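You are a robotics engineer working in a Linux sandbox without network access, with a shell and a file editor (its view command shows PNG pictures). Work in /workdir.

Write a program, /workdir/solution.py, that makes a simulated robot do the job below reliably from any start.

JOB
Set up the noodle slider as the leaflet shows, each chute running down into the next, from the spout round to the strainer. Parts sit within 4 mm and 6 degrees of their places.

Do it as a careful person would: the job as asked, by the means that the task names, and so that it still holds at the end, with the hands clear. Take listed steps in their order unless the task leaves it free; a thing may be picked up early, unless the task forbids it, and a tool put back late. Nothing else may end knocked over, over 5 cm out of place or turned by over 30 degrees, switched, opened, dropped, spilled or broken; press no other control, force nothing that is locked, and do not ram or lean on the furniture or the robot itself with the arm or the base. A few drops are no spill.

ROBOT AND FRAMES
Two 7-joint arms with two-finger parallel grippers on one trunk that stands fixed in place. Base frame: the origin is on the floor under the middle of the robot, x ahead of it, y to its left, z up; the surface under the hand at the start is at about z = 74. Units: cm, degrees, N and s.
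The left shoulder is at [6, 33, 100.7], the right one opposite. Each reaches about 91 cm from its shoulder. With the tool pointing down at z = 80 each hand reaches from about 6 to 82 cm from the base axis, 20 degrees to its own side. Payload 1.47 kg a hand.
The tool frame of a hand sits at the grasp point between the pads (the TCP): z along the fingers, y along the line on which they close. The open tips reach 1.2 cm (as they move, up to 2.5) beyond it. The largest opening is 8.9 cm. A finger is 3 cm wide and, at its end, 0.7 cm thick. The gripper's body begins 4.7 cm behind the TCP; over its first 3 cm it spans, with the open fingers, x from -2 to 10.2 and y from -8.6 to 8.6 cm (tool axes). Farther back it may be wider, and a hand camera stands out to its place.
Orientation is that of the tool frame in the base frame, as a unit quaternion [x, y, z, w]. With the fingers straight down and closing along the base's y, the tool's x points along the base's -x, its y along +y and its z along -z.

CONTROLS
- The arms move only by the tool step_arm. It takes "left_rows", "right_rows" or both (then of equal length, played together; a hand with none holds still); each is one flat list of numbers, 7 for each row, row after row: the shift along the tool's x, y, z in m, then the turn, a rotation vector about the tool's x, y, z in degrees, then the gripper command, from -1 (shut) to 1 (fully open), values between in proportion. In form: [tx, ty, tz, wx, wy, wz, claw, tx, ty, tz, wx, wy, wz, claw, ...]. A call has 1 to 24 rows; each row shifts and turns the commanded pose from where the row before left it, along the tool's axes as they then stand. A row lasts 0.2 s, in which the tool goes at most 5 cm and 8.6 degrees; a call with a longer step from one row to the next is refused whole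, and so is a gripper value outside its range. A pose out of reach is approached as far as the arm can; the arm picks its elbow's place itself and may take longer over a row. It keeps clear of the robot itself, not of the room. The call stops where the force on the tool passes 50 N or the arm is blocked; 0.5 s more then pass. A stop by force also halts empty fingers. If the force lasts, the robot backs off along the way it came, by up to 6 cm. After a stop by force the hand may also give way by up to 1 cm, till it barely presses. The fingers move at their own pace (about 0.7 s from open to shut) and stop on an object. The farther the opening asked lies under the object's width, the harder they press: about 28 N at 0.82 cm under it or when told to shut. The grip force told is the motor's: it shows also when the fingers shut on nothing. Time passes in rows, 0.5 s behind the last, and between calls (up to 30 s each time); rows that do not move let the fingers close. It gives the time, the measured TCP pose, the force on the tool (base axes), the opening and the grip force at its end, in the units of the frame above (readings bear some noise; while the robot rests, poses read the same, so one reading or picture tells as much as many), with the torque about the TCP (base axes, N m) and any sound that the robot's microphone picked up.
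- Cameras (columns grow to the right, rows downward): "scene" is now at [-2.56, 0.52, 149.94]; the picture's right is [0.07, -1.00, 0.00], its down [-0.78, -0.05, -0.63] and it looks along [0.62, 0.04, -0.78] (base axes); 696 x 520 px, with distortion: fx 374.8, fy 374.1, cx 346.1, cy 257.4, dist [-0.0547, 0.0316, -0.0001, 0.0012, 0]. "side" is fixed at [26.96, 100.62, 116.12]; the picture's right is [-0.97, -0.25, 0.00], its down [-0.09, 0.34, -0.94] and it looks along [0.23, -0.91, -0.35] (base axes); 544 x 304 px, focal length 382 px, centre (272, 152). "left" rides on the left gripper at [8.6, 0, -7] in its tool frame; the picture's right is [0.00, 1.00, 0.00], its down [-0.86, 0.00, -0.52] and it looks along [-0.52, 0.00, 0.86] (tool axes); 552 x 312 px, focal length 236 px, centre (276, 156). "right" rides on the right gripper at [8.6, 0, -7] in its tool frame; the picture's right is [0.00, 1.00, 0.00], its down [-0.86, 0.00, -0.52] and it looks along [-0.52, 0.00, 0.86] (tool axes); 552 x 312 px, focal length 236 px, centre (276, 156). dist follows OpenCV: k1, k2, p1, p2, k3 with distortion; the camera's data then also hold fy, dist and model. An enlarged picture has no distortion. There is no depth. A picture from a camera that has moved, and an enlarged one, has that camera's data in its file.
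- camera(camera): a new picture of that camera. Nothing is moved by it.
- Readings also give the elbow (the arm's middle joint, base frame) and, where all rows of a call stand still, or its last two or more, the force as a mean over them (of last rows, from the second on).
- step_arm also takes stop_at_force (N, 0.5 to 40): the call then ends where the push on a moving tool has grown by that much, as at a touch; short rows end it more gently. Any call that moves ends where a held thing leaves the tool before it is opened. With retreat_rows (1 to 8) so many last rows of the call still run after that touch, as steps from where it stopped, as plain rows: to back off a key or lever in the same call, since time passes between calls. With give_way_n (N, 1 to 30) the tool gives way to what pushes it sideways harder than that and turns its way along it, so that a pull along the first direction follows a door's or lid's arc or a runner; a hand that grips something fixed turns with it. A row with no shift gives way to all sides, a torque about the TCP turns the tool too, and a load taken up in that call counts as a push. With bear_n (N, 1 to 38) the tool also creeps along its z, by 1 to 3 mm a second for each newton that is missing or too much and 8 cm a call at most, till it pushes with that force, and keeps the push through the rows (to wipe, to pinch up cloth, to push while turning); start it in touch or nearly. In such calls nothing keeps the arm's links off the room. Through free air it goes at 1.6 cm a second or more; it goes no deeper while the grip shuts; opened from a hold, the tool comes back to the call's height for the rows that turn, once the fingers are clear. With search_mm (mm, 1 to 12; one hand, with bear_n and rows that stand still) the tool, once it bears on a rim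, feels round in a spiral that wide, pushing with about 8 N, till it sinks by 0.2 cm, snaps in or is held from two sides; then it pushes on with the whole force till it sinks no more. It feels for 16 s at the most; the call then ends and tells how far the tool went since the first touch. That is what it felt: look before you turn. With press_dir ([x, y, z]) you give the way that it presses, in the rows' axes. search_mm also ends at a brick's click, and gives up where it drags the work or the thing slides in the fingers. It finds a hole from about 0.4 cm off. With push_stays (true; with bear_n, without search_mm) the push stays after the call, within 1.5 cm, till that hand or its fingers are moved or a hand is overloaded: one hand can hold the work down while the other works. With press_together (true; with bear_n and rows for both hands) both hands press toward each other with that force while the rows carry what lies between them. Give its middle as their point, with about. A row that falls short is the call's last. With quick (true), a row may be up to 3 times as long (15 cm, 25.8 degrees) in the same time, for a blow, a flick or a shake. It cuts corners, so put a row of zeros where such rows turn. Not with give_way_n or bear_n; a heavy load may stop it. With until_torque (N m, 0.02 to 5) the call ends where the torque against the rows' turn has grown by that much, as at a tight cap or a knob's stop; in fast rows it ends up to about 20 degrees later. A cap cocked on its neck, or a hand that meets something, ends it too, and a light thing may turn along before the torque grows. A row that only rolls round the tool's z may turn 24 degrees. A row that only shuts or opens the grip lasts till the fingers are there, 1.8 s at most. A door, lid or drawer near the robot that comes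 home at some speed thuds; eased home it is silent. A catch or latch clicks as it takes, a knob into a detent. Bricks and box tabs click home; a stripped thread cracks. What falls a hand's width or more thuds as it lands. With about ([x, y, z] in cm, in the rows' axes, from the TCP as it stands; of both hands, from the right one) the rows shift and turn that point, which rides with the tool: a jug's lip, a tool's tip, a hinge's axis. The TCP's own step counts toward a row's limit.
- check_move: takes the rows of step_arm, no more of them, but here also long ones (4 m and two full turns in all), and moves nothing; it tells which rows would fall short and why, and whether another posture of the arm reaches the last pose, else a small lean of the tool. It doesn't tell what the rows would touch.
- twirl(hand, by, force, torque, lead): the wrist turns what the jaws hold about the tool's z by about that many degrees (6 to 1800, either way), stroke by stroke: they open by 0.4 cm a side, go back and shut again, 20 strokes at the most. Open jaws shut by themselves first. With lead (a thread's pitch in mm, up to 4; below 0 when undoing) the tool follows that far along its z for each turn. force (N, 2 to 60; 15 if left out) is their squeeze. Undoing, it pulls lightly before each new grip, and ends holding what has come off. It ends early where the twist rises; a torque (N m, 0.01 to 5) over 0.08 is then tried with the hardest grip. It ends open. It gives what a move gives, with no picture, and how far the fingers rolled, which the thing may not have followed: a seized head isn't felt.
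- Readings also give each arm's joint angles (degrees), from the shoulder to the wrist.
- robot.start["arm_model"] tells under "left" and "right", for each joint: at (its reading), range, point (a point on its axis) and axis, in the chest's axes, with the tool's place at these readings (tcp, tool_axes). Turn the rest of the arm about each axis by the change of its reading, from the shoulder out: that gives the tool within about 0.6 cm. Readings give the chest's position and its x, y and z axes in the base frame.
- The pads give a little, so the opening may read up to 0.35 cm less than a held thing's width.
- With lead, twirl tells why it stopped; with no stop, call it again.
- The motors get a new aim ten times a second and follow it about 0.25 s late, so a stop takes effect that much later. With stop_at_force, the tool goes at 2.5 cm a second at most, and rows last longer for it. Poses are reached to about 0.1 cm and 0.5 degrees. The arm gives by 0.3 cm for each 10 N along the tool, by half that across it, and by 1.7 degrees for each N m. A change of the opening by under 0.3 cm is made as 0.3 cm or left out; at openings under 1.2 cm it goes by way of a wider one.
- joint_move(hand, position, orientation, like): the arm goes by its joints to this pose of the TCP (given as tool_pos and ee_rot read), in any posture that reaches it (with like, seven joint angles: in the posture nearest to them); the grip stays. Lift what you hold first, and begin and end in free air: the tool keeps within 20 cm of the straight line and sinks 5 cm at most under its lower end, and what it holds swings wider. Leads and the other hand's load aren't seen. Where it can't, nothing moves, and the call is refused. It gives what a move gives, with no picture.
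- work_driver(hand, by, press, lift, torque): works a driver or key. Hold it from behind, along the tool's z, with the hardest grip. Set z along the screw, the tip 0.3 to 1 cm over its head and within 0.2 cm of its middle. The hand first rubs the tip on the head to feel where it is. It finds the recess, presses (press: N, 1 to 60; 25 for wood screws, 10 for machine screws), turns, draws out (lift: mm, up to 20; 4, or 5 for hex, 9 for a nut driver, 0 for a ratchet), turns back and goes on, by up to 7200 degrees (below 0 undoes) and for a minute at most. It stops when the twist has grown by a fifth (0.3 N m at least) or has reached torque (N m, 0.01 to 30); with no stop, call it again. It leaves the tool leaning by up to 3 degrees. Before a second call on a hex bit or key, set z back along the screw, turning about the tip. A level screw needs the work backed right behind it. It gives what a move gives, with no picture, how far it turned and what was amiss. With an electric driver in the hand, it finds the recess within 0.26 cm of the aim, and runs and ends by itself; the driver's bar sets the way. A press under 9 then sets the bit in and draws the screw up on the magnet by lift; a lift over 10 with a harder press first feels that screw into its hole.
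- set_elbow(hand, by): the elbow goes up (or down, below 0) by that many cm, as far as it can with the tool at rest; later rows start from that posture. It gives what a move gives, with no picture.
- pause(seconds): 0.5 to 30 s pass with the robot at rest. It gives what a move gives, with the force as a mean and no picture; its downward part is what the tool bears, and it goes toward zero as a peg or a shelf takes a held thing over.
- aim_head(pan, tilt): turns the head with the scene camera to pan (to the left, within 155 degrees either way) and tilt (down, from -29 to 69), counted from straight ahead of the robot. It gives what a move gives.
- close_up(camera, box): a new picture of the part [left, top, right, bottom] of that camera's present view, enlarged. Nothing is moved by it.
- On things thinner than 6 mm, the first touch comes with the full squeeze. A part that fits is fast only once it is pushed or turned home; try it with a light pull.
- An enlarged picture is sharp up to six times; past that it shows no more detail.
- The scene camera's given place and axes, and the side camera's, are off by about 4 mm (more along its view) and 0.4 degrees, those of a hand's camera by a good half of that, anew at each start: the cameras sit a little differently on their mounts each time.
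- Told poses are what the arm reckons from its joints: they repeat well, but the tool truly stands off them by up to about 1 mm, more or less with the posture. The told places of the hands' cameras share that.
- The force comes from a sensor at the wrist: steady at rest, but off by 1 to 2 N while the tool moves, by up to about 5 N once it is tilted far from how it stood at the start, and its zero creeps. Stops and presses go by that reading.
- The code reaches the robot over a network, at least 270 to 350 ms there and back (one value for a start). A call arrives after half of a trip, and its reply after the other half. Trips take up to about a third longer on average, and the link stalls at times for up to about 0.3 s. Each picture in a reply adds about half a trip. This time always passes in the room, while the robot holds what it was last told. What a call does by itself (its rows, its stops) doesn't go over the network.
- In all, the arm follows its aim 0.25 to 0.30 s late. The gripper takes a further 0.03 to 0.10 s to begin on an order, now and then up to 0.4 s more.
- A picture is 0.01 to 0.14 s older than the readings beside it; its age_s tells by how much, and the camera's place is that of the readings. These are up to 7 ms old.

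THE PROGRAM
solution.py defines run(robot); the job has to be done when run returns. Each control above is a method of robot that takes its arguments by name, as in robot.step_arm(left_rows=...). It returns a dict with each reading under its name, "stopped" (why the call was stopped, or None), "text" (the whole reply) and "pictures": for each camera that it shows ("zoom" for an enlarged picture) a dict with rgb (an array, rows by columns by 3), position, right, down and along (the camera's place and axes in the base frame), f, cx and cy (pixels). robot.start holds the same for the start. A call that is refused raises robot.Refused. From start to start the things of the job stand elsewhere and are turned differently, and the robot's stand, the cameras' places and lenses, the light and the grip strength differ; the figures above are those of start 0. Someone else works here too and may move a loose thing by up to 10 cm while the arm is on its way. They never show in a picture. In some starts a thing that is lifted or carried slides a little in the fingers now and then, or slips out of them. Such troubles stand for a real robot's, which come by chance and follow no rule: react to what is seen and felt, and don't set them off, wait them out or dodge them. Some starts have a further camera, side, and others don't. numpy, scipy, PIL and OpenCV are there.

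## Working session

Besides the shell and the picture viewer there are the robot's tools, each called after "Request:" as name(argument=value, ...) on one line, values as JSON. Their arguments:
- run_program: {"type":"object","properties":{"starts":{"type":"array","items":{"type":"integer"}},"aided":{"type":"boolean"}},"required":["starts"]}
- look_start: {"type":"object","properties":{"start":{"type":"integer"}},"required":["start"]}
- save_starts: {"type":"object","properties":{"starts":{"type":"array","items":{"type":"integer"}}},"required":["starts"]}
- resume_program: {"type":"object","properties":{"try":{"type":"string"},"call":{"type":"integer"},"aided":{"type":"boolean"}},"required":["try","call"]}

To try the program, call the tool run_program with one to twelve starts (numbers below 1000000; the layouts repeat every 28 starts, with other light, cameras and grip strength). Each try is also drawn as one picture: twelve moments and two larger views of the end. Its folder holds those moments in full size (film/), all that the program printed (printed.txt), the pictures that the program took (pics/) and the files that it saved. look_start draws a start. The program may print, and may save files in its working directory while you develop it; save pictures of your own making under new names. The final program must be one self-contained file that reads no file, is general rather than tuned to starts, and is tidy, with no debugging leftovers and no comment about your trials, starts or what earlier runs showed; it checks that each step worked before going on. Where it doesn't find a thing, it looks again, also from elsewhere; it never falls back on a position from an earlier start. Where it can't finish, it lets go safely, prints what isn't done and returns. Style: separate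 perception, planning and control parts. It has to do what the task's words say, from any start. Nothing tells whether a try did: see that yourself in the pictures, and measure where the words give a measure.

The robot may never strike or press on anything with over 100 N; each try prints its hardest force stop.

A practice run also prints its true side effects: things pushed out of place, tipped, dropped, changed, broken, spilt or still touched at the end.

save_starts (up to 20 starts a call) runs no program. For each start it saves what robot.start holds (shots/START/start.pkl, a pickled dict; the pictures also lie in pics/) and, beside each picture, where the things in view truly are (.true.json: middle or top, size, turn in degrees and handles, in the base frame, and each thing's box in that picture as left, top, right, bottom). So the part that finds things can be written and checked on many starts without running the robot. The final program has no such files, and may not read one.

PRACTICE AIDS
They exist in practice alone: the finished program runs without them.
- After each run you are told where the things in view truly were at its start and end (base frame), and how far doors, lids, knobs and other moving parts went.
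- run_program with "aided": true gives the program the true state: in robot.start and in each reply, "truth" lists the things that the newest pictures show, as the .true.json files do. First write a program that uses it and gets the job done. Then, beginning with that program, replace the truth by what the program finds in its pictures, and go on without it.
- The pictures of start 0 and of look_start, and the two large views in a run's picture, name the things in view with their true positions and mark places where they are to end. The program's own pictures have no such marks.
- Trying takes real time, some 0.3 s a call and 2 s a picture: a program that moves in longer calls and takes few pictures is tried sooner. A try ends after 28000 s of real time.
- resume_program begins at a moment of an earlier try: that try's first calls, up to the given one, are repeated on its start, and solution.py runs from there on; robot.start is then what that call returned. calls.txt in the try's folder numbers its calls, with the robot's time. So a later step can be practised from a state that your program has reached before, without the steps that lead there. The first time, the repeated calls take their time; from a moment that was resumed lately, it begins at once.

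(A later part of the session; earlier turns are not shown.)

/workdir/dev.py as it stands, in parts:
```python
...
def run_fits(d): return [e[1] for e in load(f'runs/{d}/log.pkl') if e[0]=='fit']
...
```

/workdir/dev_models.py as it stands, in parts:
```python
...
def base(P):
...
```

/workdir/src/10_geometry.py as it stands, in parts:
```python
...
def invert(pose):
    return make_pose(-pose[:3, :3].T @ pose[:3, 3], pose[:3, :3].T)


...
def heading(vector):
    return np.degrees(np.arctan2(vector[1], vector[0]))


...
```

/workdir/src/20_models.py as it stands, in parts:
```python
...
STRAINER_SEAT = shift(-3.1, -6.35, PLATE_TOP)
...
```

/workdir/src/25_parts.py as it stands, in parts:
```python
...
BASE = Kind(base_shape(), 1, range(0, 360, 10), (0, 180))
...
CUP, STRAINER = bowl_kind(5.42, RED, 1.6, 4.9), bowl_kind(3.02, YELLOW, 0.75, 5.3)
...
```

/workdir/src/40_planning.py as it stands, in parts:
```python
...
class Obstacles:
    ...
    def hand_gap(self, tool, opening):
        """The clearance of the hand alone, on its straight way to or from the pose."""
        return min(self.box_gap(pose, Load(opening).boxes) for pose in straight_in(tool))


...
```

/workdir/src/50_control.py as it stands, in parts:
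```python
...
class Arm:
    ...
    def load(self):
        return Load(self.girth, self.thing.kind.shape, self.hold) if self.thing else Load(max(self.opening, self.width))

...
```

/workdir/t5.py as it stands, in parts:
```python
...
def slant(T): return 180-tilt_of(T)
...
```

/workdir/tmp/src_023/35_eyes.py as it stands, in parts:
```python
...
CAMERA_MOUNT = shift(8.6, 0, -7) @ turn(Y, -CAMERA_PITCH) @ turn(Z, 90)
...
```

```bash
cd /workdir && for s in 3 5 6 7 1; do echo "#### $s"; awk '/^==/{p=($2=="pump")} p' runs/029_start$s/detail.txt | cut -c1-170 | head -42; done
```

```text
#### 3
== pump call 149 t 296.1
   seat v [45, 46] q 0.77 f 0.63 s 0.35 c -1.00 d[-0.09 -0.13 -0.08] r[ 0.  -0.1  0.4]
   measure v [47] q 0.96 f 0.88 s 0.46 c 0.96 d[-0.1  -0.16 -0.13] r[ 0.  -0.3 -0.4]
   plan left cost 0.2 gap 1.80 w 4.40 slant 0 set by left J [ 27  -8 -24 144  -5  43  31] model J7 27 elbow off 2
   measure v [48] q 0.98 f 0.95 s 0.54 c 0.98 d[0.01 0.01 0.09] r[-0.   0.1  0.2]
   opening 0.00 -> 4.39 F [-0.1, -0.5, 0.0] call 160
   set in at [38.77  5.57 76.  ] call 161
   hold v [49] q 0.97 f 0.94 s 0.53 c 0.97 d[ 0.06 -0.03  0.02] r[-0.2  0.1  0.2]
   hold v [50] q 0.95 f 0.91 s 0.49 c 0.95 d[ 0.01 -0.01 -0.  ] r[-0.  -0.2  0.1]
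   poke False 0.87 [-0.09  0.02  1.47] <0.6 [-0.06 -0.04  0.01] -0.9 -0.8 3.5 -1.6
   hold v [51] q 0.80 f 0.54 s 0.45 c 0.80 d[ 0.01 -0.01  0.  ] r[-0.1 -0.1  0.1]
   poke False 0.87 [ 0.05 -0.1   1.54] <0.1 [ 0.03 -0.06  0.03] -1.3 -1.1 2.6 -1.1
   poke False 0.81 [0.03 0.02 1.58] <0.1 [-0.01  0.06  0.08] -1.4 -1.3 2.1 -1.4
   poke False 0.93 [-0.02  0.08  1.44] <0.1 [ 0.03  0.   -0.04] -1.3 0.6 6.3 -1.5
   poke False 0.90 [ 0.02 -0.05  1.45] <0.1 [ 0.01 -0.02 -0.02] -1.0 -0.8 4.4 -0.9
   poke False 0.84 [-0.08  0.02  1.53] <0.1 [-0.08 -0.02  0.01] -1.3 -1.2 2.4 -1.1
   poke False 0.88 [0.01 0.08 1.53] <0.1 [-0.    0.06  0.04] -1.3 -0.2 3.7 -1.1
   poke False 0.80 [-0.04  0.04  1.48] <0.1 [-0.01  0.02 -0.01] -1.0 -1.2 3.0 -1.4
   hold v [52] q 0.80 f 0.55 s 0.45 c 0.80 d[0. 0. 0.] r[ 0.1 -0.1 -0.1]
   poke False 0.87 [-0.06 -0.02  1.59] <0.2 [-0.08 -0.04  0.03] -1.2 -0.4 3.0 -1.3
   poke False 0.87 [-0.    0.03  1.49] <0.2 [-0.05  0.1  -0.01] -1.3 -0.7 3.6 -1.0
   poke False 0.83 [-0.01  0.06  1.5 ] <0.2 [-0.05  0.05 -0.03] -1.1 -1.2 3.6 -1.2
   poke False 0.86 [-0.02  0.02  1.51] <0.2 [-0.02 -0.   -0.01] -1.2 0.1 3.7 -1.1
   poke False 0.84 [-0.04 -0.03  1.53] <0.2 [ 0.02 -0.02  0.04] -0.8 -0.9 2.9 -1.5
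   poke False 0.83 [-0.02 -0.09  1.44] <0.2 [ 0.03 -0.04 -0.03] -0.8 -0.6 3.0 -1.5
   poke False 0.86 [ 0.02 -0.11  1.53] <0.2 [-0.   -0.01  0.04] -1.0 -0.9 3.4 -1.5
   hold v [53] q 0.83 f 0.56 s 0.47 c 0.83 d[-0.01  0.   -0.  ] r[-0.   0.  -0.1]
   poke False 0.80 [0.06 0.05 1.49] <0.1 [0.04 0.08 0.02] -1.0 -1.0 2.8 -1.2
   poke False 0.86 [-0.04 -0.02  1.53] <0.1 [-0.01 -0.03 -0.02] -1.0 -0.9 3.4 -1.1
   poke False 0.81 [-0.02  0.04  1.5 ] <0.1 [-0.01 -0.02  0.04] -1.0 -1.2 3.4 -1.0
   poke False 0.83 [-0.01  0.02  1.47] <0.1 [-0.01  0.   -0.04] -1.0 0.3 4.6 -1.2
   poke False 0.81 [-0.01  0.04  1.48] <0.1 [-0.    0.03 -0.03] -0.9 -0.6 3.5 -1.0
   poke False 0.79 [-0.02  0.08  1.54] <0.1 [-0.    0.03  0.06] -0.9 -0.9 3.3 -1.1
   poke False 0.82 [-0.01  0.    1.54] <0.1 [ 0.02 -0.02  0.  ] -0.9 -1.1 2.4 -0.9
   hold v [54] q 0.82 f 0.56 s 0.45 c 0.82 d[ 0.02 -0.01  0.02] r[-0.1 -0.1  0. ]
   poke False 0.88 [-0.02 -0.03  1.52] <0.6 [-0.03 -0.01 -0.05] -1.0 -0.1 3.9 -1.1
   poke False 0.91 [-0.03  0.02  1.44] <0.6 [ 0.02 -0.03  0.  ] -0.9 0.2 6.4 -1.1
   poke False 0.87 [-0.08 -0.04  1.49] <0.6 [-0.12 -0.04 -0.01] -1.0 -0.2 4.0 -1.1
   poke False 0.88 [0.02 0.04 1.48] <0.6 [ 0.03  0.01 -0.06] -0.9 0.9 4.4 -1.0
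   poke False 0.85 [0.01 0.03 1.48] <0.6 [-0.   -0.03  0.05] -1.4 -1.1 3.4 -1.3
   poke False 0.85 [ 0.05 -0.02  1.53] <0.6 [0.02 0.03 0.01] -1.2 -1.1 3.0 -1.3
   poke False 0.87 [-0.02  0.02  1.51] <0.6 [-0.   -0.01 -0.03] -1.4 -0.9 3.5 -1.2
#### 5
== pump call 114 t 235.7
   seat v [43, 44] q 0.67 f 0.56 s 0.29 c -1.00 d[-0.19 -0.09  0.16] r[ 0.  -0.2 -0.2]
   measure v [45] q 0.99 f 0.99 s 0.56 c 0.99 d[-0.1  -0.11 -0.05] r[ 0.3 -0.2 -0.3]
   plan right cost 0.0 gap 1.80 w 4.40 slant 0 set by right J [ 29  11  32 124  -8  46  31] model J7 25 elbow off 3
   measure v [46] q 1.00 f 0.99 s 0.60 c 1.00 d[-0.05 -0.02  0.07] r[-0.3  0.4  0.2]
   opening 0.00 -> 4.41 F [0.4, -0.2, 0.7] call 125
   set in at [43.89 10.54 76.14] call 126
   hold v [47] q 0.97 f 0.93 s 0.53 c 0.97 d[ 0.1   0.02 -0.11] r[ 0.1 -0.8  0.1]
   hold v [48] q 0.95 f 0.87 s 0.48 c 0.95 d[-0.02 -0.   -0.03] r[ 0.1 -0.   0. ]
   poke False 0.75 [-0.02 -0.01  1.51] <1.2 [-0.03 -0.01  0.02] -0.6 -0.3 2.1 6.1 -0.5
   hold v [49] q 0.79 f 0.53 s 0.44 c 0.79 d[ 0.03 -0.01  0.02] r[-0.1 -0.1  0.2]
   poke False 0.74 [-0.08  0.02  1.53] <1.1 [-0.01 -0.02 -0.04] -0.5 -0.5 2.8 -0.5
   poke False 0.70 [-0.04 -0.03  1.48] <1.1 [-0.07  0.    0.01] -0.6 -0.1 2.7 -0.4
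   poke False 0.75 [-0.03 -0.01  1.49] <1.1 [ 0.   -0.03  0.01] -0.5 -0.4 2.9 -0.4
   poke False 0.73 [-0.05 -0.02  1.49] <1.1 [-0.05 -0.02  0.08] -0.5 -0.7 1.3 6.0 -0.3
   poke False 0.77 [ 0.04 -0.03  1.57] <1.1 [-0.04 -0.01  0.01] -0.5 -0.4 2.2 6.2 -0.5
   poke False 0.73 [-0.01 -0.05  1.45] <1.1 [-0.02 -0.01 -0.03] -0.7 -0.2 3.2 -0.4
   poke False 0.74 [0.06 0.01 1.49] <1.1 [-0.01  0.03  0.02] -0.1 -0.6 2.2 6.3 -0.4
   hold v [50] q 0.80 f 0.54 s 0.43 c 0.80 d[-0.02  0.   -0.01] r[-0.   0.  -0.2]
   poke False 0.73 [-0.    0.01  1.55] <1.0 [ 0.08 -0.01  0.03] -0.5 -0.3 1.8 6.0 -0.6
   poke False 0.74 [0.   0.   1.45] <1.0 [ 0.02 -0.02  0.03] -0.2 -0.4 2.5 6.5 -0.4
   poke False 0.71 [ 0.04 -0.01  1.52] <1.0 [ 0.03 -0.    0.02] -0.3 -0.4 0.3 5.2 -0.2
   poke False 0.67 [ 0.   -0.08  1.44] <1.0 [-0.02 -0.02 -0.  ] -0.1 -0.3 3.0 -0.3
   poke False 0.69 [-0.   -0.01  1.56] <1.0 [-0.   -0.02  0.05] -0.3 -0.1 1.1 4.6 -0.4
   poke False 0.69 [0.  0.  1.5] <1.0 [-0.01 -0.02 -0.02] -0.4 0.0 2.8 -0.3
   poke False 0.72 [ 0.01 -0.05  1.53] <1.0 [-0.    0.03 -0.02] -0.2 0.0 2.6 5.6 -0.2
   hold v [51] q 0.80 f 0.53 s 0.43 c 0.80 d[ 0.01 -0.01  0.02] r[-0.  -0.1  0.1]
   poke False 0.75 [-0.05  0.    1.51] <1.5 [ 0.02  0.02 -0.01] 0.0 -0.1 2.8 6.1 -0.2
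   poke False 0.76 [ 0.02 -0.06  1.57] <1.5 [0.01 0.01 0.05] -0.1 0.0 2.2 6.1 -0.1
   poke False 0.77 [-0.    0.06  1.53] <1.5 [ 0.02  0.04 -0.04] 0.1 -0.1 3.0 7.1 -0.2
   poke False 0.76 [-0.01 -0.05  1.53] <1.5 [0.01 0.   0.03] -0.1 -0.1 1.5 5.7 -0.3
   poke False 0.79 [-0.09  0.02  1.54] <1.5 [-0.11  0.03  0.03] -0.2 -0.1 2.8 6.4 -0.2
   poke False 0.74 [-0.04  0.03  1.53] <1.5 [0.01 0.01 0.01] -0.2 -0.1 2.7 6.2 -0.4
   poke False 0.69 [-0.02 -0.1   1.55] <1.5 [ 0.03 -0.07  0.03] -0.2 0.2 3.1 0.0
   hold v [52] q 0.81 f 0.56 s 0.44 c 0.81 d[-0.01  0.    0.  ] r[-0.  -0.  -0.1]
   poke False 0.79 [-0.03 -0.    1.56] <1.4 [ 0.02  0.01 -0.  ] 0.0 -0.1 2.5 6.0 -0.2
   poke False 0.72 [ 0.04 -0.02  1.44] <1.4 [-0.   -0.01 -0.05] 0.0 0.4 3.6 0.0
   poke False 0.72 [-0.01  0.01  1.48] <1.4 [ 0.   -0.02 -0.  ] -0.1 0.0 3.6 -0.2
   poke False 0.76 [0.05 0.01 1.53] <1.4 [ 0.03  0.02 -0.01] 0.2 0.3 3.0 6.3 -0.1
   poke False 0.71 [ 0.01 -0.02  1.54] <1.4 [0.05 0.03 0.02] 0.1 -0.1 3.4 0.0
   poke False 0.72 [-0.06 -0.02  1.44] <1.4 [-0.01 -0.   -0.  ] 0.0 0.2 3.1 -0.4
   poke False 0.71 [-0.04 -0.06  1.51] <1.4 [-0.01  0.01  0.06] 0.2 -0.2 1.6 6.1 -0.4
#### 6
== pump call 163 t 318.6
   seat v [45, 46] q 0.67 f 0.50 s 0.31 c -1.00 d[ 0.34  0.01 -0.13] r[-0.   0.1  0.5]
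   measure v [47] q 0.95 f 0.86 s 0.47 c 0.95 d[ 0.04  0.14 -0.13] r[-0.2 -0.4  0.1]
   plan left cost 0.3 gap 1.63 w 4.40 slant 0 set by left J [26 30 -4 95  3 55 17] model J7 19 elbow off 1
   measure v [48] q 0.98 f 0.97 s 0.46 c 0.98 d[0.01 0.   0.04] r[ 0.  -0.   0.2]
   opening 0.00 -> 4.4 F [0.2, 0.2, -0.3] call 174
   set in at [39.04 10.35 75.91] call 175
   hold v [49] q 0.98 f 0.96 s 0.51 c 0.98 d[-0.02 -0.02  0.07] r[ 0.2  0.  -0.1]
   hold v [50] q 0.98 f 0.96 s 0.50 c 0.98 d[-0.    0.01 -0.02] r[-0.2 -0.1 -0.2]
   poke False 0.95 [0.01 0.01 1.46] <0.4 [ 0.02 -0.01  0.  ] -1.3 -0.4 5.7 -1.5
   hold v [51] q 0.84 f 0.59 s 0.47 c 0.84 d[ 0.02 -0.02  0.  ] r[ 0.  -0.1  0.2]
   poke False 0.95 [-0.01 -0.01  1.5 ] <0.2 [ 0.03  0.   -0.05] -1.2 0.4 6.1 -1.4
   poke False 0.91 [0.02 0.02 1.53] <0.2 [ 0.    0.05 -0.  ] -1.2 0.6 3.8 -1.3
   poke False 0.97 [-0.01  0.01  1.43] <0.2 [ 0.02 -0.02 -0.03] -1.1 1.7 6.5 -1.4
   poke False 0.93 [-0.03  0.01  1.47] <0.2 [ 0.03  0.01 -0.09] -1.4 1.2 5.8 -1.4
   poke False 0.88 [0.08 0.01 1.49] <0.2 [ 0.01 -0.03  0.02] -1.4 -1.2 3.5 -1.4
   poke False 0.89 [0.02 0.06 1.55] <0.2 [0.02 0.02 0.04] -1.4 -1.2 2.6 -1.4
   poke False 0.89 [ 0.06 -0.    1.55] <0.2 [0.06 0.02 0.01] -1.7 -1.4 3.0 -1.7
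   hold v [52] q 0.85 f 0.63 s 0.46 c 0.85 d[0.   0.01 0.  ] r[-0.1 -0.3 -0.2]
   poke False 0.99 [ 0.04 -0.02  1.46] <-0.1 [ 0.02  0.02 -0.02] -1.4 1.6 6.5 -1.7
   poke False 0.96 [-0.01 -0.04  1.52] <-0.1 [ 0.05 -0.03 -0.03] -1.4 -0.2 5.3 -1.5
   poke False 0.94 [-0.05  0.03  1.47] <-0.1 [-0.03  0.03 -0.02] -1.5 0.9 6.0 -1.4
   poke False 0.92 [-0.08  0.07  1.46] <-0.1 [ 0.    0.03 -0.02] -1.4 0.1 4.6 -1.6
   poke False 0.94 [-0.   -0.03  1.5 ] <-0.1 [-0.01  0.03  0.02] -1.6 0.6 4.5 -1.5
   poke False 0.92 [-0.03 -0.    1.45] <-0.1 [-0.01 -0.02 -0.09] -1.6 0.9 4.9 -1.5
   poke False 0.89 [-0.03  0.01  1.58] <-0.1 [-0.06  0.02  0.07] -1.6 -0.9 3.1 -1.9
   hold v [53] q 0.87 f 0.62 s 0.48 c 0.87 d[-0.   -0.01 -0.  ] r[-0.1 -0.1  0.1]
   poke True 0.00 [ 0.   -0.07 -0.02] <-0.2 [-0.02 -0.05 -0.02] -1.7 -1.8 -1.8 -1.7 -1.3 2.4 7.6 13.6 1.8
   hold v [54] q 0.89 f 0.78 s 0.43 c 0.89 d[0.   0.01 0.03] r[ 0.3 -0.2 -0. ]
   opening 5.40 -> 5.35 F [0.5, 0.2, -0.7] call 314
   left at J [ 30  -6   4 139   1  47  34] model J7 35 elbow off 0
   measure v [55] q 0.94 f 0.91 s 0.35 c 0.94 d[-0.07 -0.01 -0.1 ] r[-0.5 -0.4  0.1]
   SITS True [-0.08  0.01 -0.1 ] [-0.5 -0.4  0.1]
   survey v 56 lost [] changed []
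#### 7
== pump call 716 t 1440.0
   seat v [167, 168] q 0.77 f 0.61 s 0.34 c -1.00 d[ 0.09 -0.16  0.13] r[-0.  0.  0.]
   measure v [169] q 0.98 f 0.97 s 0.52 c 0.98 d[-0.08 -0.06  0.05] r[ 0.  -0.3  0.2]
   plan right cost 0.0 gap 1.80 w 4.40 slant 0 set by right J [ 41  38  30  87 -21  60  86] model J7 74 elbow off 6
   measure v [170] q 0.99 f 0.98 s 0.52 c 0.99 d[ 0.02 -0.05  0.04] r[ 0.   0.1 -0.2]
   opening 0.00 -> 4.41 F [-0.2, -0.5, -0.4] call 728
   set in at [39.08 10.49 76.06] call 729
   hold v [171] q 0.99 f 0.98 s 0.52 c 0.99 d[-0.09 -0.01 -0.08] r[-0.2 -0.2  0.2]
   hold v [172] q 0.97 f 0.95 s 0.53 c 0.97 d[-0.02  0.   -0.01] r[0.1 0.  0. ]
   poke False 0.73 [-0.    0.04  1.5 ] <0.6 [-0.02 -0.   -0.03] -1.1 -1.0 2.1 -1.2
   hold v [173] q 0.83 f 0.58 s 0.48 c 0.83 d[ 0.02 -0.    0.  ] r[-0.  -0.1  0.1]
   poke False 0.76 [ 0.02 -0.    1.51] <0.4 [-0.    0.02  0.02] -1.1 -1.2 1.6 5.4 -1.0
   poke False 0.72 [0.06 0.03 1.52] <0.4 [0.01 0.01 0.02] -1.2 -1.2 2.4 -1.3
   poke False 0.71 [-0.05 -0.03  1.52] <0.4 [ 0.01 -0.01  0.01] -1.2 -1.4 2.2 -1.4
   poke False 0.73 [-0.   -0.02  1.55] <0.4 [0.02 0.01 0.01] -1.3 -1.4 1.0 4.5 -0.9
   poke False 0.76 [0.02 0.   1.54] <0.4 [-0.01 -0.05  0.02] -1.3 -0.7 1.2 4.7 -1.3
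   poke False 0.70 [ 0.07 -0.02  1.44] <0.4 [-0.01 -0.05 -0.01] -1.3 -0.9 2.4 -1.0
   poke False 0.76 [-0.05 -0.06  1.46] <0.4 [-0.05 -0.03 -0.01] -0.7 -1.0 2.1 5.3 -0.8
   hold v [174] q 0.83 f 0.59 s 0.48 c 0.83 d[ 0.01 -0.01  0.01] r[-0.1 -0.1  0.1]
   poke False 0.73 [-0.02  0.02  1.54] <0.1 [-0.   -0.01 -0.02] -1.1 -0.9 1.8 4.2 -1.0
   poke False 0.71 [-0.02  0.05  1.48] <0.1 [-0.  0. -0.] -1.0 -0.9 2.2 -1.3
   poke True 0.00 [ 0.04  0.04 -0.17] <0.1 [ 0.01  0.02 -0.07] -1.1 -1.3 -1.1 -1.2 -1.1 1.0 7.0 9.2 2.9
   hold v [175] q 0.88 f 0.76 s 0.46 c 0.88 d[-0.02  0.01  0.01] r[ 0.2  0.2 -0.1]
   opening 5.41 -> 5.44 F [-0.1, -0.9, 0.0] call 831
   left at J [ 23  23  34 106 -15  54  63] model J7 53 elbow off 5
   measure v [176] q 0.94 f 0.89 s 0.38 c 0.94 d[ 0.    0.02 -0.11] r[-0.7 -0.2  0.1]
   SITS True [-0.01  0.04 -0.11] [-0.7 -0.2  0.1]
   survey v 177 lost [] changed []
#### 1
== pump call 150 t 286.4
   seat v [49, 50] q 0.75 f 0.63 s 0.33 c -1.00 d[-0.07 -0.32  0.01] r[-0.  -0.  -0.1]
   measure v [51] q 1.00 f 0.99 s 0.49 c 1.00 d[ 0.08 -0.22 -0.05] r[-0.2 -0.6  0. ]
   plan left cost 0.1 gap 1.80 w 4.40 slant 1 set by left J [ 34   5 -45 133   5  44 -22] model J7 -18 elbow off 2
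   measure v [52] q 0.99 f 0.99 s 0.54 c 0.99 d[-0.01 -0.03  0.06] r[ 0.1 -0.1 -0.2]
   opening 0.00 -> 4.4 F [-0.9, 0.0, 0.3] call 163
   set in at [38.79  0.34 76.02] call 164
   hold v [53] q 1.00 f 0.99 s 0.57 c 1.00 d[-0.02 -0.11  0.06] r[ 0.1 -0.   0.1]
   hold v [54] q 0.93 f 0.88 s 0.46 c 0.93 d[-0.03  0.   -0.04] r[0.2 0.1 0. ]
   poke False 0.88 [ 0.02 -0.01  1.5 ] <0.7 [ 0.04 -0.04  0.01] -0.7 -0.3 4.3 -0.8
   hold v [55] q 0.81 f 0.53 s 0.43 c 0.81 d[ 0.03 -0.    0.01] r[-0.1 -0.2  0.1]
   poke False 0.89 [ 0.04 -0.03  1.54] <0.7 [0.06 0.01 0.04] -0.7 -0.3 4.0 -0.9
   poke False 0.92 [-0.07  0.    1.42] <0.7 [ 0.01  0.06 -0.04] -0.7 2.1 6.7 -0.8
   poke False 0.89 [ 0.05 -0.02  1.58] <0.7 [-0.    0.03  0.1 ] -0.8 -0.2 3.6 -0.9
   poke False 0.91 [ 0.06 -0.09  1.55] <0.7 [0.04 0.   0.01] -0.8 -0.8 4.0 -0.9
   poke False 0.90 [-0.03  0.05  1.49] <0.7 [-0.02 -0.   -0.03] -0.9 0.0 4.7 -1.0
   poke False 0.92 [0.01 0.01 1.5 ] <0.7 [0.02 0.02 0.  ] -0.9 -0.4 5.9 -0.8
   poke True 0.00 [0.01 0.01 0.01] <0.7 [-0.04 -0.    0.06] -0.8 -0.8 -0.7 -0.5 -0.8 3.6 6.8 12.0 2.9
   hold v [56] q 0.80 f 0.65 s 0.36 c 0.80 d[-0.01 -0.    0.01] r[-0.   0.2 -0.1]
   opening 5.40 -> 5.37 F [-0.8, -0.5, 0.3] call 240
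   left at J [ 58   5 -14 127   2  48  43] model J7 44 elbow off 1
   measure v [57] q 0.90 f 0.82 s 0.34 c 0.90 d[-0.03  0.05 -0.1 ] r[-0.2 -0.7 -0.1]
   SITS True [-0.06  0.05 -0.1 ] [-0.2 -0.7 -0.1]
   survey v 58 lost [] changed []
```

View /workdir/runs/029_start6/film.png

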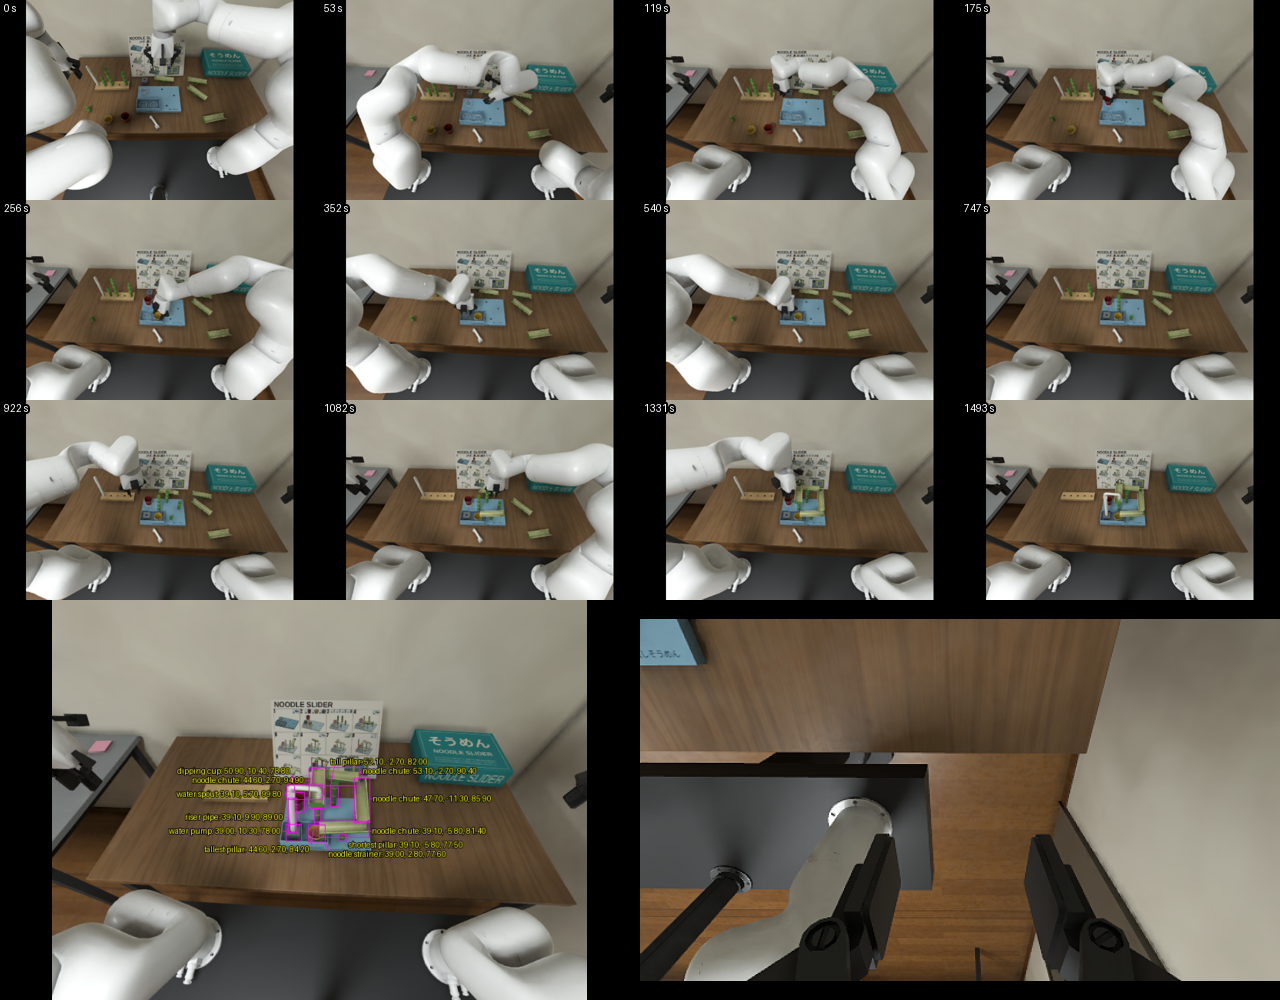

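```bash
cd /workdir && head -75 runs/029_start6/detail.txt | cut -c1-170
```

```text
   jump call 2 J [-40 -31   0 120   0  91 -40] model J7 -40 elbow off 0
   jump call 4 J [-40 -31   0 120   0  91 -40] model J7 -40 elbow off 0
   survey v 1 lost [] changed [('base', 44.9, 0.2, 76.5, -90, 0), ('carton', 78.0, -54.3, 78.7, 88, 0), ('leaflet', 76.9, 1.2, 87.0, -88, 0), ('pillar ho', 56.7, 35.4, 74
('scene', array([ 0.17, -0.16, -0.21]), array([0.23, 0.1 , 0.08])) ('left', array([ 0.06,  0.08, -0.05]), array([ 0.03,  0.01, -0.03])) ('right', array([-0.08, -0.02, -0.
   survey v 15 lost [] changed [('carton', 78.7, -55.0, 78.7, 88, 0), ('leaflet', 77.6, 0.9, 87.2, -88, 0), ('pillar ho', 57.4, 35.2, 74.9, 92, 0), ('chute', 60.2, -29.9,
== dipping cup call 42 t 101.5
   seat v [19, 20] q 0.69 f 0.63 s 0.34 c -1.00 d[-0.13 -0.16  0.08] r[0.  0.1 0.1]
   measure v [21] q 0.82 f 0.73 s 0.37 c 0.82 d[-0.23 -0.13  0.15] r[0.1 0.4 1.4]
   plan right cost 0.0 gap 1.80 w 5.50 slant 0 set by right J [58 28  9 96 -4 56 96] model J7 93 elbow off 2
   measure v [22] q 0.85 f 0.77 s 0.32 c 0.85 d[ 0.06 -0.02  0.03] r[-0.2 -0.3  0.1]
   opening 0.00 -> 5.49 F [-0.1, 0.0, -0.4] call 53
   set in at [50.83 10.37 76.07] call 54
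   hold v [23] q 0.79 f 0.65 s 0.28 c 0.79 d[ 0.06 -0.06 -0.08] r[ 0.2 -0.3  0.5]
   hold v [24] q 0.55 f 0.37 s 0.24 c 0.55 d[ 0.   -0.   -0.03] r[-0.1 -0.2  0.4]
   poke False 0.73 [-0.05  0.03  1.18] <1.0 [0.01 0.01 0.04] -0.3 3.1 -0.4
   hold v [25] q 0.49 f 0.30 s 0.22 c 0.49 d[-0.01 -0.01  0.01] r[-0.1  0.1  0.3]
   poke True 0.00 [ 0.11  0.19 -0.05] <0.8 [0.04 0.06 0.03] -0.4 -0.3 -0.7 0.2 3.7 6.7 9.5 13.1 5.2
   hold v [26] q 0.59 f 0.41 s 0.27 c 0.59 d[-0.   -0.07  0.02] r[-0.7  0.   0.7]
   opening 7.09 -> 7.03 F [0.1, -0.3, 0.0] call 82
   left at J [41 34  4 82 -1 64 76] model J7 75 elbow off 1
   measure v [27] q 0.74 f 0.65 s 0.27 c 0.74 d[-0.11  0.02  0.04] r[0.  0.3 0.6]
   SITS True [-0.1   0.02  0.04] [0.  0.3 0.6]
   survey v 28 lost [] changed []
== strainer call 91 t 193.3
   seat v [32, 33] q 0.76 f 0.60 s 0.36 c -1.00 d[-0.05  0.04 -0.05] r[ 0.  -0.1 -0.1]
   measure v [34] q 0.99 f 0.97 s 0.44 c 0.99 d[-0.18 -0.15  0.06] r[0.2 0.3 3. ]
   plan right cost 0.3 gap 1.80 w 5.50 slant 12 set by right J [ 56  47  16  71   1  60 107] model J7 100 elbow off 3
   measure v [35] q 0.97 f 0.94 s 0.41 c 0.97 d[-0.01  0.04  0.05] r[0.1 0.1 0.6]
   opening 0.00 -> 5.57 F [-0.2, -0.3, -0.3] call 103
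   set in at [38.8   2.9  76.03] call 104
   hold v [36] q 0.94 f 0.88 s 0.44 c 0.94 d[-0.06  0.01 -0.23] r[-0.5 -0.3 -0. ]
   hold v [37] q 0.51 f 0.35 s 0.22 c 0.51 d[ 0.03 -0.03  0.07] r[ 0.2  0.3 -0.2]
   poke False 0.72 [ 0.03 -0.06  1.19] <1.3 [ 0.01 -0.03  0.06] -0.4 3.5 -0.6
   hold v [38] q 0.44 f 0.23 s 0.22 c 0.44 d[ 0.05 -0.04  0.03] r[-0.3 -0.5 -0.6]
   poke False 0.76 [ 0.   -0.03  1.18] <1.1 [-0.03 -0.06  0.01] 0.0 3.9 -0.4
   poke False 0.79 [ 0.01 -0.04  1.2 ] <1.1 [-0.03 -0.04  0.02] -0.4 5.4 -0.3
   poke False 0.79 [ 0.01 -0.01  1.11] <1.1 [-0.01  0.01 -0.04] -0.2 5.7 -0.2
   poke True 0.00 [ 0.07  0.03 -0.01] <1.1 [ 0.01 -0.04  0.06] -0.6 -0.3 -0.4 1.0 4.9 9.9 1.2
   hold v [39] q 0.50 f 0.36 s 0.15 c 0.47 d[-0.   -0.01  0.04] r[0.1 0.4 0. ]
   opening 7.17 -> 7.25 F [-2.1, 0.7, -0.6] call 154
   left at J [ 30  11  11 120  14  51  76] model J7 74 elbow off 1
   measure v [40] q 0.57 f 0.34 s 0.15 c 0.57 d[ 0.07 -0.29  0.15] r[0.  0.1 1.7]
   SITS True [ 0.07 -0.29  0.15] [0.  0.1 1.7]
   survey v 41 lost [] changed []
== pump call 163 t 318.6
   seat v [45, 46] q 0.67 f 0.50 s 0.31 c -1.00 d[ 0.34  0.01 -0.13] r[-0.   0.1  0.5]
   measure v [47] q 0.95 f 0.86 s 0.47 c 0.95 d[ 0.04  0.14 -0.13] r[-0.2 -0.4  0.1]
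   plan left cost 0.3 gap 1.63 w 4.40 slant 0 set by left J [26 30 -4 95  3 55 17] model J7 19 elbow off 1
   measure v [48] q 0.98 f 0.97 s 0.46 c 0.98 d[0.01 0.   0.04] r[ 0.  -0.   0.2]
   opening 0.00 -> 4.4 F [0.2, 0.2, -0.3] call 174
   set in at [39.04 10.35 75.91] call 175
   hold v [49] q 0.98 f 0.96 s 0.51 c 0.98 d[-0.02 -0.02  0.07] r[ 0.2  0.  -0.1]
   hold v [50] q 0.98 f 0.96 s 0.50 c 0.98 d[-0.    0.01 -0.02] r[-0.2 -0.1 -0.2]
   poke False 0.95 [0.01 0.01 1.46] <0.4 [ 0.02 -0.01  0.  ] -1.3 -0.4 5.7 -1.5
   hold v [51] q 0.84 f 0.59 s 0.47 c 0.84 d[ 0.02 -0.02  0.  ] r[ 0.  -0.1  0.2]
   poke False 0.95 [-0.01 -0.01  1.5 ] <0.2 [ 0.03  0.   -0.05] -1.2 0.4 6.1 -1.4
   poke False 0.91 [0.02 0.02 1.53] <0.2 [ 0.    0.05 -0.  ] -1.2 0.6 3.8 -1.3
   poke False 0.97 [-0.01  0.01  1.43] <0.2 [ 0.02 -0.02 -0.03] -1.1 1.7 6.5 -1.4
   poke False 0.93 [-0.03  0.01  1.47] <0.2 [ 0.03  0.01 -0.09] -1.4 1.2 5.8 -1.4
   poke False 0.88 [0.08 0.01 1.49] <0.2 [ 0.01 -0.03  0.02] -1.4 -1.2 3.5 -1.4
   poke False 0.89 [0.02 0.06 1.55] <0.2 [0.02 0.02 0.04] -1.4 -1.2 2.6 -1.4
   poke False 0.89 [ 0.06 -0.    1.55] <0.2 [0.06 0.02 0.01] -1.7 -1.4 3.0 -1.7
   hold v [52] q 0.85 f 0.63 s 0.46 c 0.85 d[0.   0.01 0.  ] r[-0.1 -0.3 -0.2]
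   poke False 0.99 [ 0.04 -0.02  1.46] <-0.1 [ 0.02  0.02 -0.02] -1.4 1.6 6.5 -1.7
   poke False 0.96 [-0.01 -0.04  1.52] <-0.1 [ 0.05 -0.03 -0.03] -1.4 -0.2 5.3 -1.5
   poke False 0.94 [-0.05  0.03  1.47] <-0.1 [-0.03  0.03 -0.02] -1.5 0.9 6.0 -1.4
   poke False 0.92 [-0.08  0.07  1.46] <-0.1 [ 0.    0.03 -0.02] -1.4 0.1 4.6 -1.6
   poke False 0.94 [-0.   -0.03  1.5 ] <-0.1 [-0.01  0.03  0.02] -1.6 0.6 4.5 -1.5
   poke False 0.92 [-0.03 -0.    1.45] <-0.1 [-0.01 -0.02 -0.09] -1.6 0.9 4.9 -1.5
   poke False 0.89 [-0.03  0.01  1.58] <-0.1 [-0.06  0.02  0.07] -1.6 -0.9 3.1 -1.9
   hold v [53] q 0.87 f 0.62 s 0.48 c 0.87 d[-0.   -0.01 -0.  ] r[-0.1 -0.1  0.1]
   poke True 0.00 [ 0.   -0.07 -0.02] <-0.2 [-0.02 -0.05 -0.02] -1.7 -1.8 -1.8 -1.7 -1.3 2.4 7.6 13.6 1.8
   hold v [54] q 0.89 f 0.78 s 0.43 c 0.89 d[0.   0.01 0.03] r[ 0.3 -0.2 -0. ]
   opening 5.40 -> 5.35 F [0.5, 0.2, -0.7] call 314
   left at J [ 30  -6   4 139   1  47  34] model J7 35 elbow off 0
```

```bash
cd /workdir && for s in 0 1 2 3 4 5 6 7 8 9 10 11; do awk -v s=$s '/^==/{p=($2=="strainer")} p&&/opening [1-9]/{o=$0} p&&/SITS/{print s, o, $0}' runs/029_start$s/detail.txt | cut -c1-170; done; cat > tmp/p3.py <<'EOF'
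from t5 import *
import re
for st in range(12):
    d=f'029_start{st}'; V=None
    F=[r for r in run_fits(d) if r['shape']=='strainer' and r['stage']=='measure_hold'][-1]
    e=next(e for e in load(f'runs/{d}/log.pkl') if e[0]=='view' and e[1]==F['views'][0])
    tool=e[5]@invert(CAMERA_MOUNT@e[7]); base=next(p for n,p in F['others'] if n=='base')
    loc=invert(base@STRAINER_SEAT)@tool
    ob=Obstacles([(BASE.shape,base)],74); own=Obstacles([(STRAINER.shape,F['pose'])],74)
    print(st,loc[:3,3],'close dir %.0f slant %.0f'%(heading(loc[:,1]),slant(tool)),[(o,round(float(ob.hand_gap(tool,5.55+o)),2),round(float(own.hand_gap(tool,5.55+o)),2)) for o in (0,0.4,0.6,1.0,1.6)])
EOF
./py tmp/p3.py
```

```text
0    opening 5.92 -> 5.91 F [-0.3, 1.3, -0.2] call 121    SITS True [-0.01  0.05  0.17] [-0.2  0.1 -1. ]
1    opening 6.15 -> 6.1 F [2.6, 0.0, 0.1] call 141    SITS True [-0.01 -0.12 -0.03] [1.3 1.8 0.2]
2    opening 5.97 -> 5.96 F [0.6, 0.3, -0.6] call 108    SITS True [ 0.02  0.07 -0.02] [-0.3 -0.5 -0.5]
3    opening 5.96 -> 5.95 F [2.9, 0.3, -0.5] call 140    SITS True [ 0.03 -0.21 -0.16] [2.  2.4 0.8]
4    opening 5.88 -> 5.87 F [-1.7, -0.1, -0.4] call 141    SITS True [ 0.09 -0.01  0.07] [ 0.1 -1.7 -0.3]
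5    opening 6.04 -> 5.96 F [-0.2, 0.6, -0.7] call 105    SITS True [0.02 0.02 0.16] [-0.1 -0.1 -0.5]
6    opening 7.17 -> 7.25 F [-2.1, 0.7, -0.6] call 154    SITS True [ 0.07 -0.29  0.15] [0.  0.1 1.7]
7    opening 5.91 -> 5.84 F [1.1, 2.3, -1.7] call 707    SITS True [0.03 0.03 0.07] [-0.4 -0.7  0.2]
8    opening 5.95 -> 5.88 F [0.2, 1.3, 0.2] call 105    SITS True [-0.01  0.04  0.03] [-0.6 -0.8 -0.6]
9    opening 5.96 -> 5.88 F [-0.6, 1.0, -0.8] call 115    SITS True [0.03 0.01 0.14] [-0.2 -0.1 -0.2]
10    opening 5.91 -> 5.84 F [0.0, 0.5, -1.2] call 128    SITS True [ 0.1  -0.06 -0.02] [ 1.5  1.6 -0.2]
11    opening 5.95 -> 5.88 F [-1.0, 2.5, -0.7] call 109    SITS True [ 0.01 -0.06  0.16] [-0.3 -0.2  0.3]
0 [-0.06 -0.05  4.46] close dir -46 slant 0 [(0, 0.15, 1.49), (0.4, 0.12, 1.6), (0.6, 0.09, 1.67), (1.0, 0.08, 1.82), (1.6, 0.0, 2.08)]
1 [-0.08 -0.13  4.65] close dir 135 slant 0 [(0, 0.2, 2.14), (0.4, 0.21, 2.22), (0.6, 0.21, 2.27), (1.0, 0.01, 2.39), (1.6, 0.0, 2.6)]
2 [-0.02 -0.03  4.51] close dir -46 slant 0 [(0, 0.19, 2.14), (0.4, 0.09, 2.23), (0.6, 0.05, 2.29), (1.0, 0.04, 2.41), (1.6, 0.0, 2.64)]
3 [-0.12 -0.29  4.68] close dir 135 slant 3 [(0, 0.1, 1.66), (0.4, 0.1, 1.77), (0.6, 0.1, 1.83), (1.0, 0.0, 1.96), (1.6, 0.0, 2.21)]
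4 [0.04 0.06 4.56] close dir -45 slant 0 [(0, 0.23, 1.4), (0.4, 0.04, 1.52), (0.6, 0.03, 1.58), (1.0, 0.03, 1.74), (1.6, 0.0, 2.0)]
5 [0.04 0.02 4.53] close dir -44 slant 1 [(0, 0.26, 0.85), (0.4, 0.13, 0.95), (0.6, 0.13, 1.0), (1.0, 0.02, 1.13), (1.6, 0.0, 1.39)]
6 [0.27 0.3  4.71] close dir -44 slant 13 [(0, 0.2, 1.56), (0.4, 0.04, 1.68), (0.6, 0.04, 1.75), (1.0, 0.04, 1.91), (1.6, 0.0, 2.17)]
7 [-0.13 -0.02  4.55] close dir -45 slant 1 [(0, 0.17, 1.56), (0.4, 0.18, 1.67), (0.6, 0.18, 1.73), (1.0, 0.15, 1.87), (1.6, 0.0, 2.11)]
8 [-0.06 -0.04  4.54] close dir -45 slant 1 [(0, 0.22, 2.06), (0.4, 0.16, 2.14), (0.6, 0.15, 2.19), (1.0, 0.06, 2.31), (1.6, 0.0, 2.53)]
9 [-0.01  0.    4.61] close dir -45 slant 0 [(0, 0.25, 1.68), (0.4, 0.08, 1.79), (0.6, 0.07, 1.85), (1.0, 0.07, 2.0), (1.6, 0.0, 2.25)]
10 [-0.05  0.02  4.68] close dir 135 slant 0 [(0, 0.22, 1.64), (0.4, 0.13, 1.73), (0.6, 0.13, 1.78), (1.0, 0.11, 1.91), (1.6, 0.0, 2.13)]
11 [ 0.2  -0.24  4.64] close dir 30 slant 12 [(0, 0.22, 1.08), (0.4, 0.02, 1.16), (0.6, 0.0, 1.22), (1.0, 0.0, 1.36), (1.6, 0.0, 1.62)]
```

```bash
cd /workdir && cat sh.py; python - <<'EOF'
import cv2, numpy as np
ims=[cv2.imread(f'runs/029_start{s}/v{v:03d}.png') for s,v in ((3,52),(5,50),(6,52),(7,173))]
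print([i.shape for i in ims])
ims=[cv2.resize(i,(720,407)) for i in ims]
cv2.imwrite('tmp/m1.png',np.vstack([np.hstack(ims[:2]),np.hstack(ims[2:])]))
EOF
```

```text
from dev import *
import sys
ims=[]
for a in sys.argv[2:]:
    d,ns=a.split(':'); d='0%s_start%s'%tuple(d.split('/')); V=run_views(d); F=run_fits(d)
    for n in map(int,ns.split(',')):
        rs=[r for r in F if n in r['views'] and r['stage']!='update']
        if not rs: ims.append(overlay(V[n],[],text=str(n))); continue
        r=max(rs,key=lambda r:r['support']); vs,S,o=unpack(r,V)
        ims.append(overlay(V[n],[(S,r['pose'])],o,text='%d %s %s q%.2f c%.2f'%(n,r['stage'],r['shape'],r['quality'],r.get('credit',-1))))
cv2.imwrite('tmp/m1.png',montage(ims,int(sys.argv[1])))
[(312, 552, 3), (312, 552, 3), (312, 552, 3), (312, 552, 3)]
```

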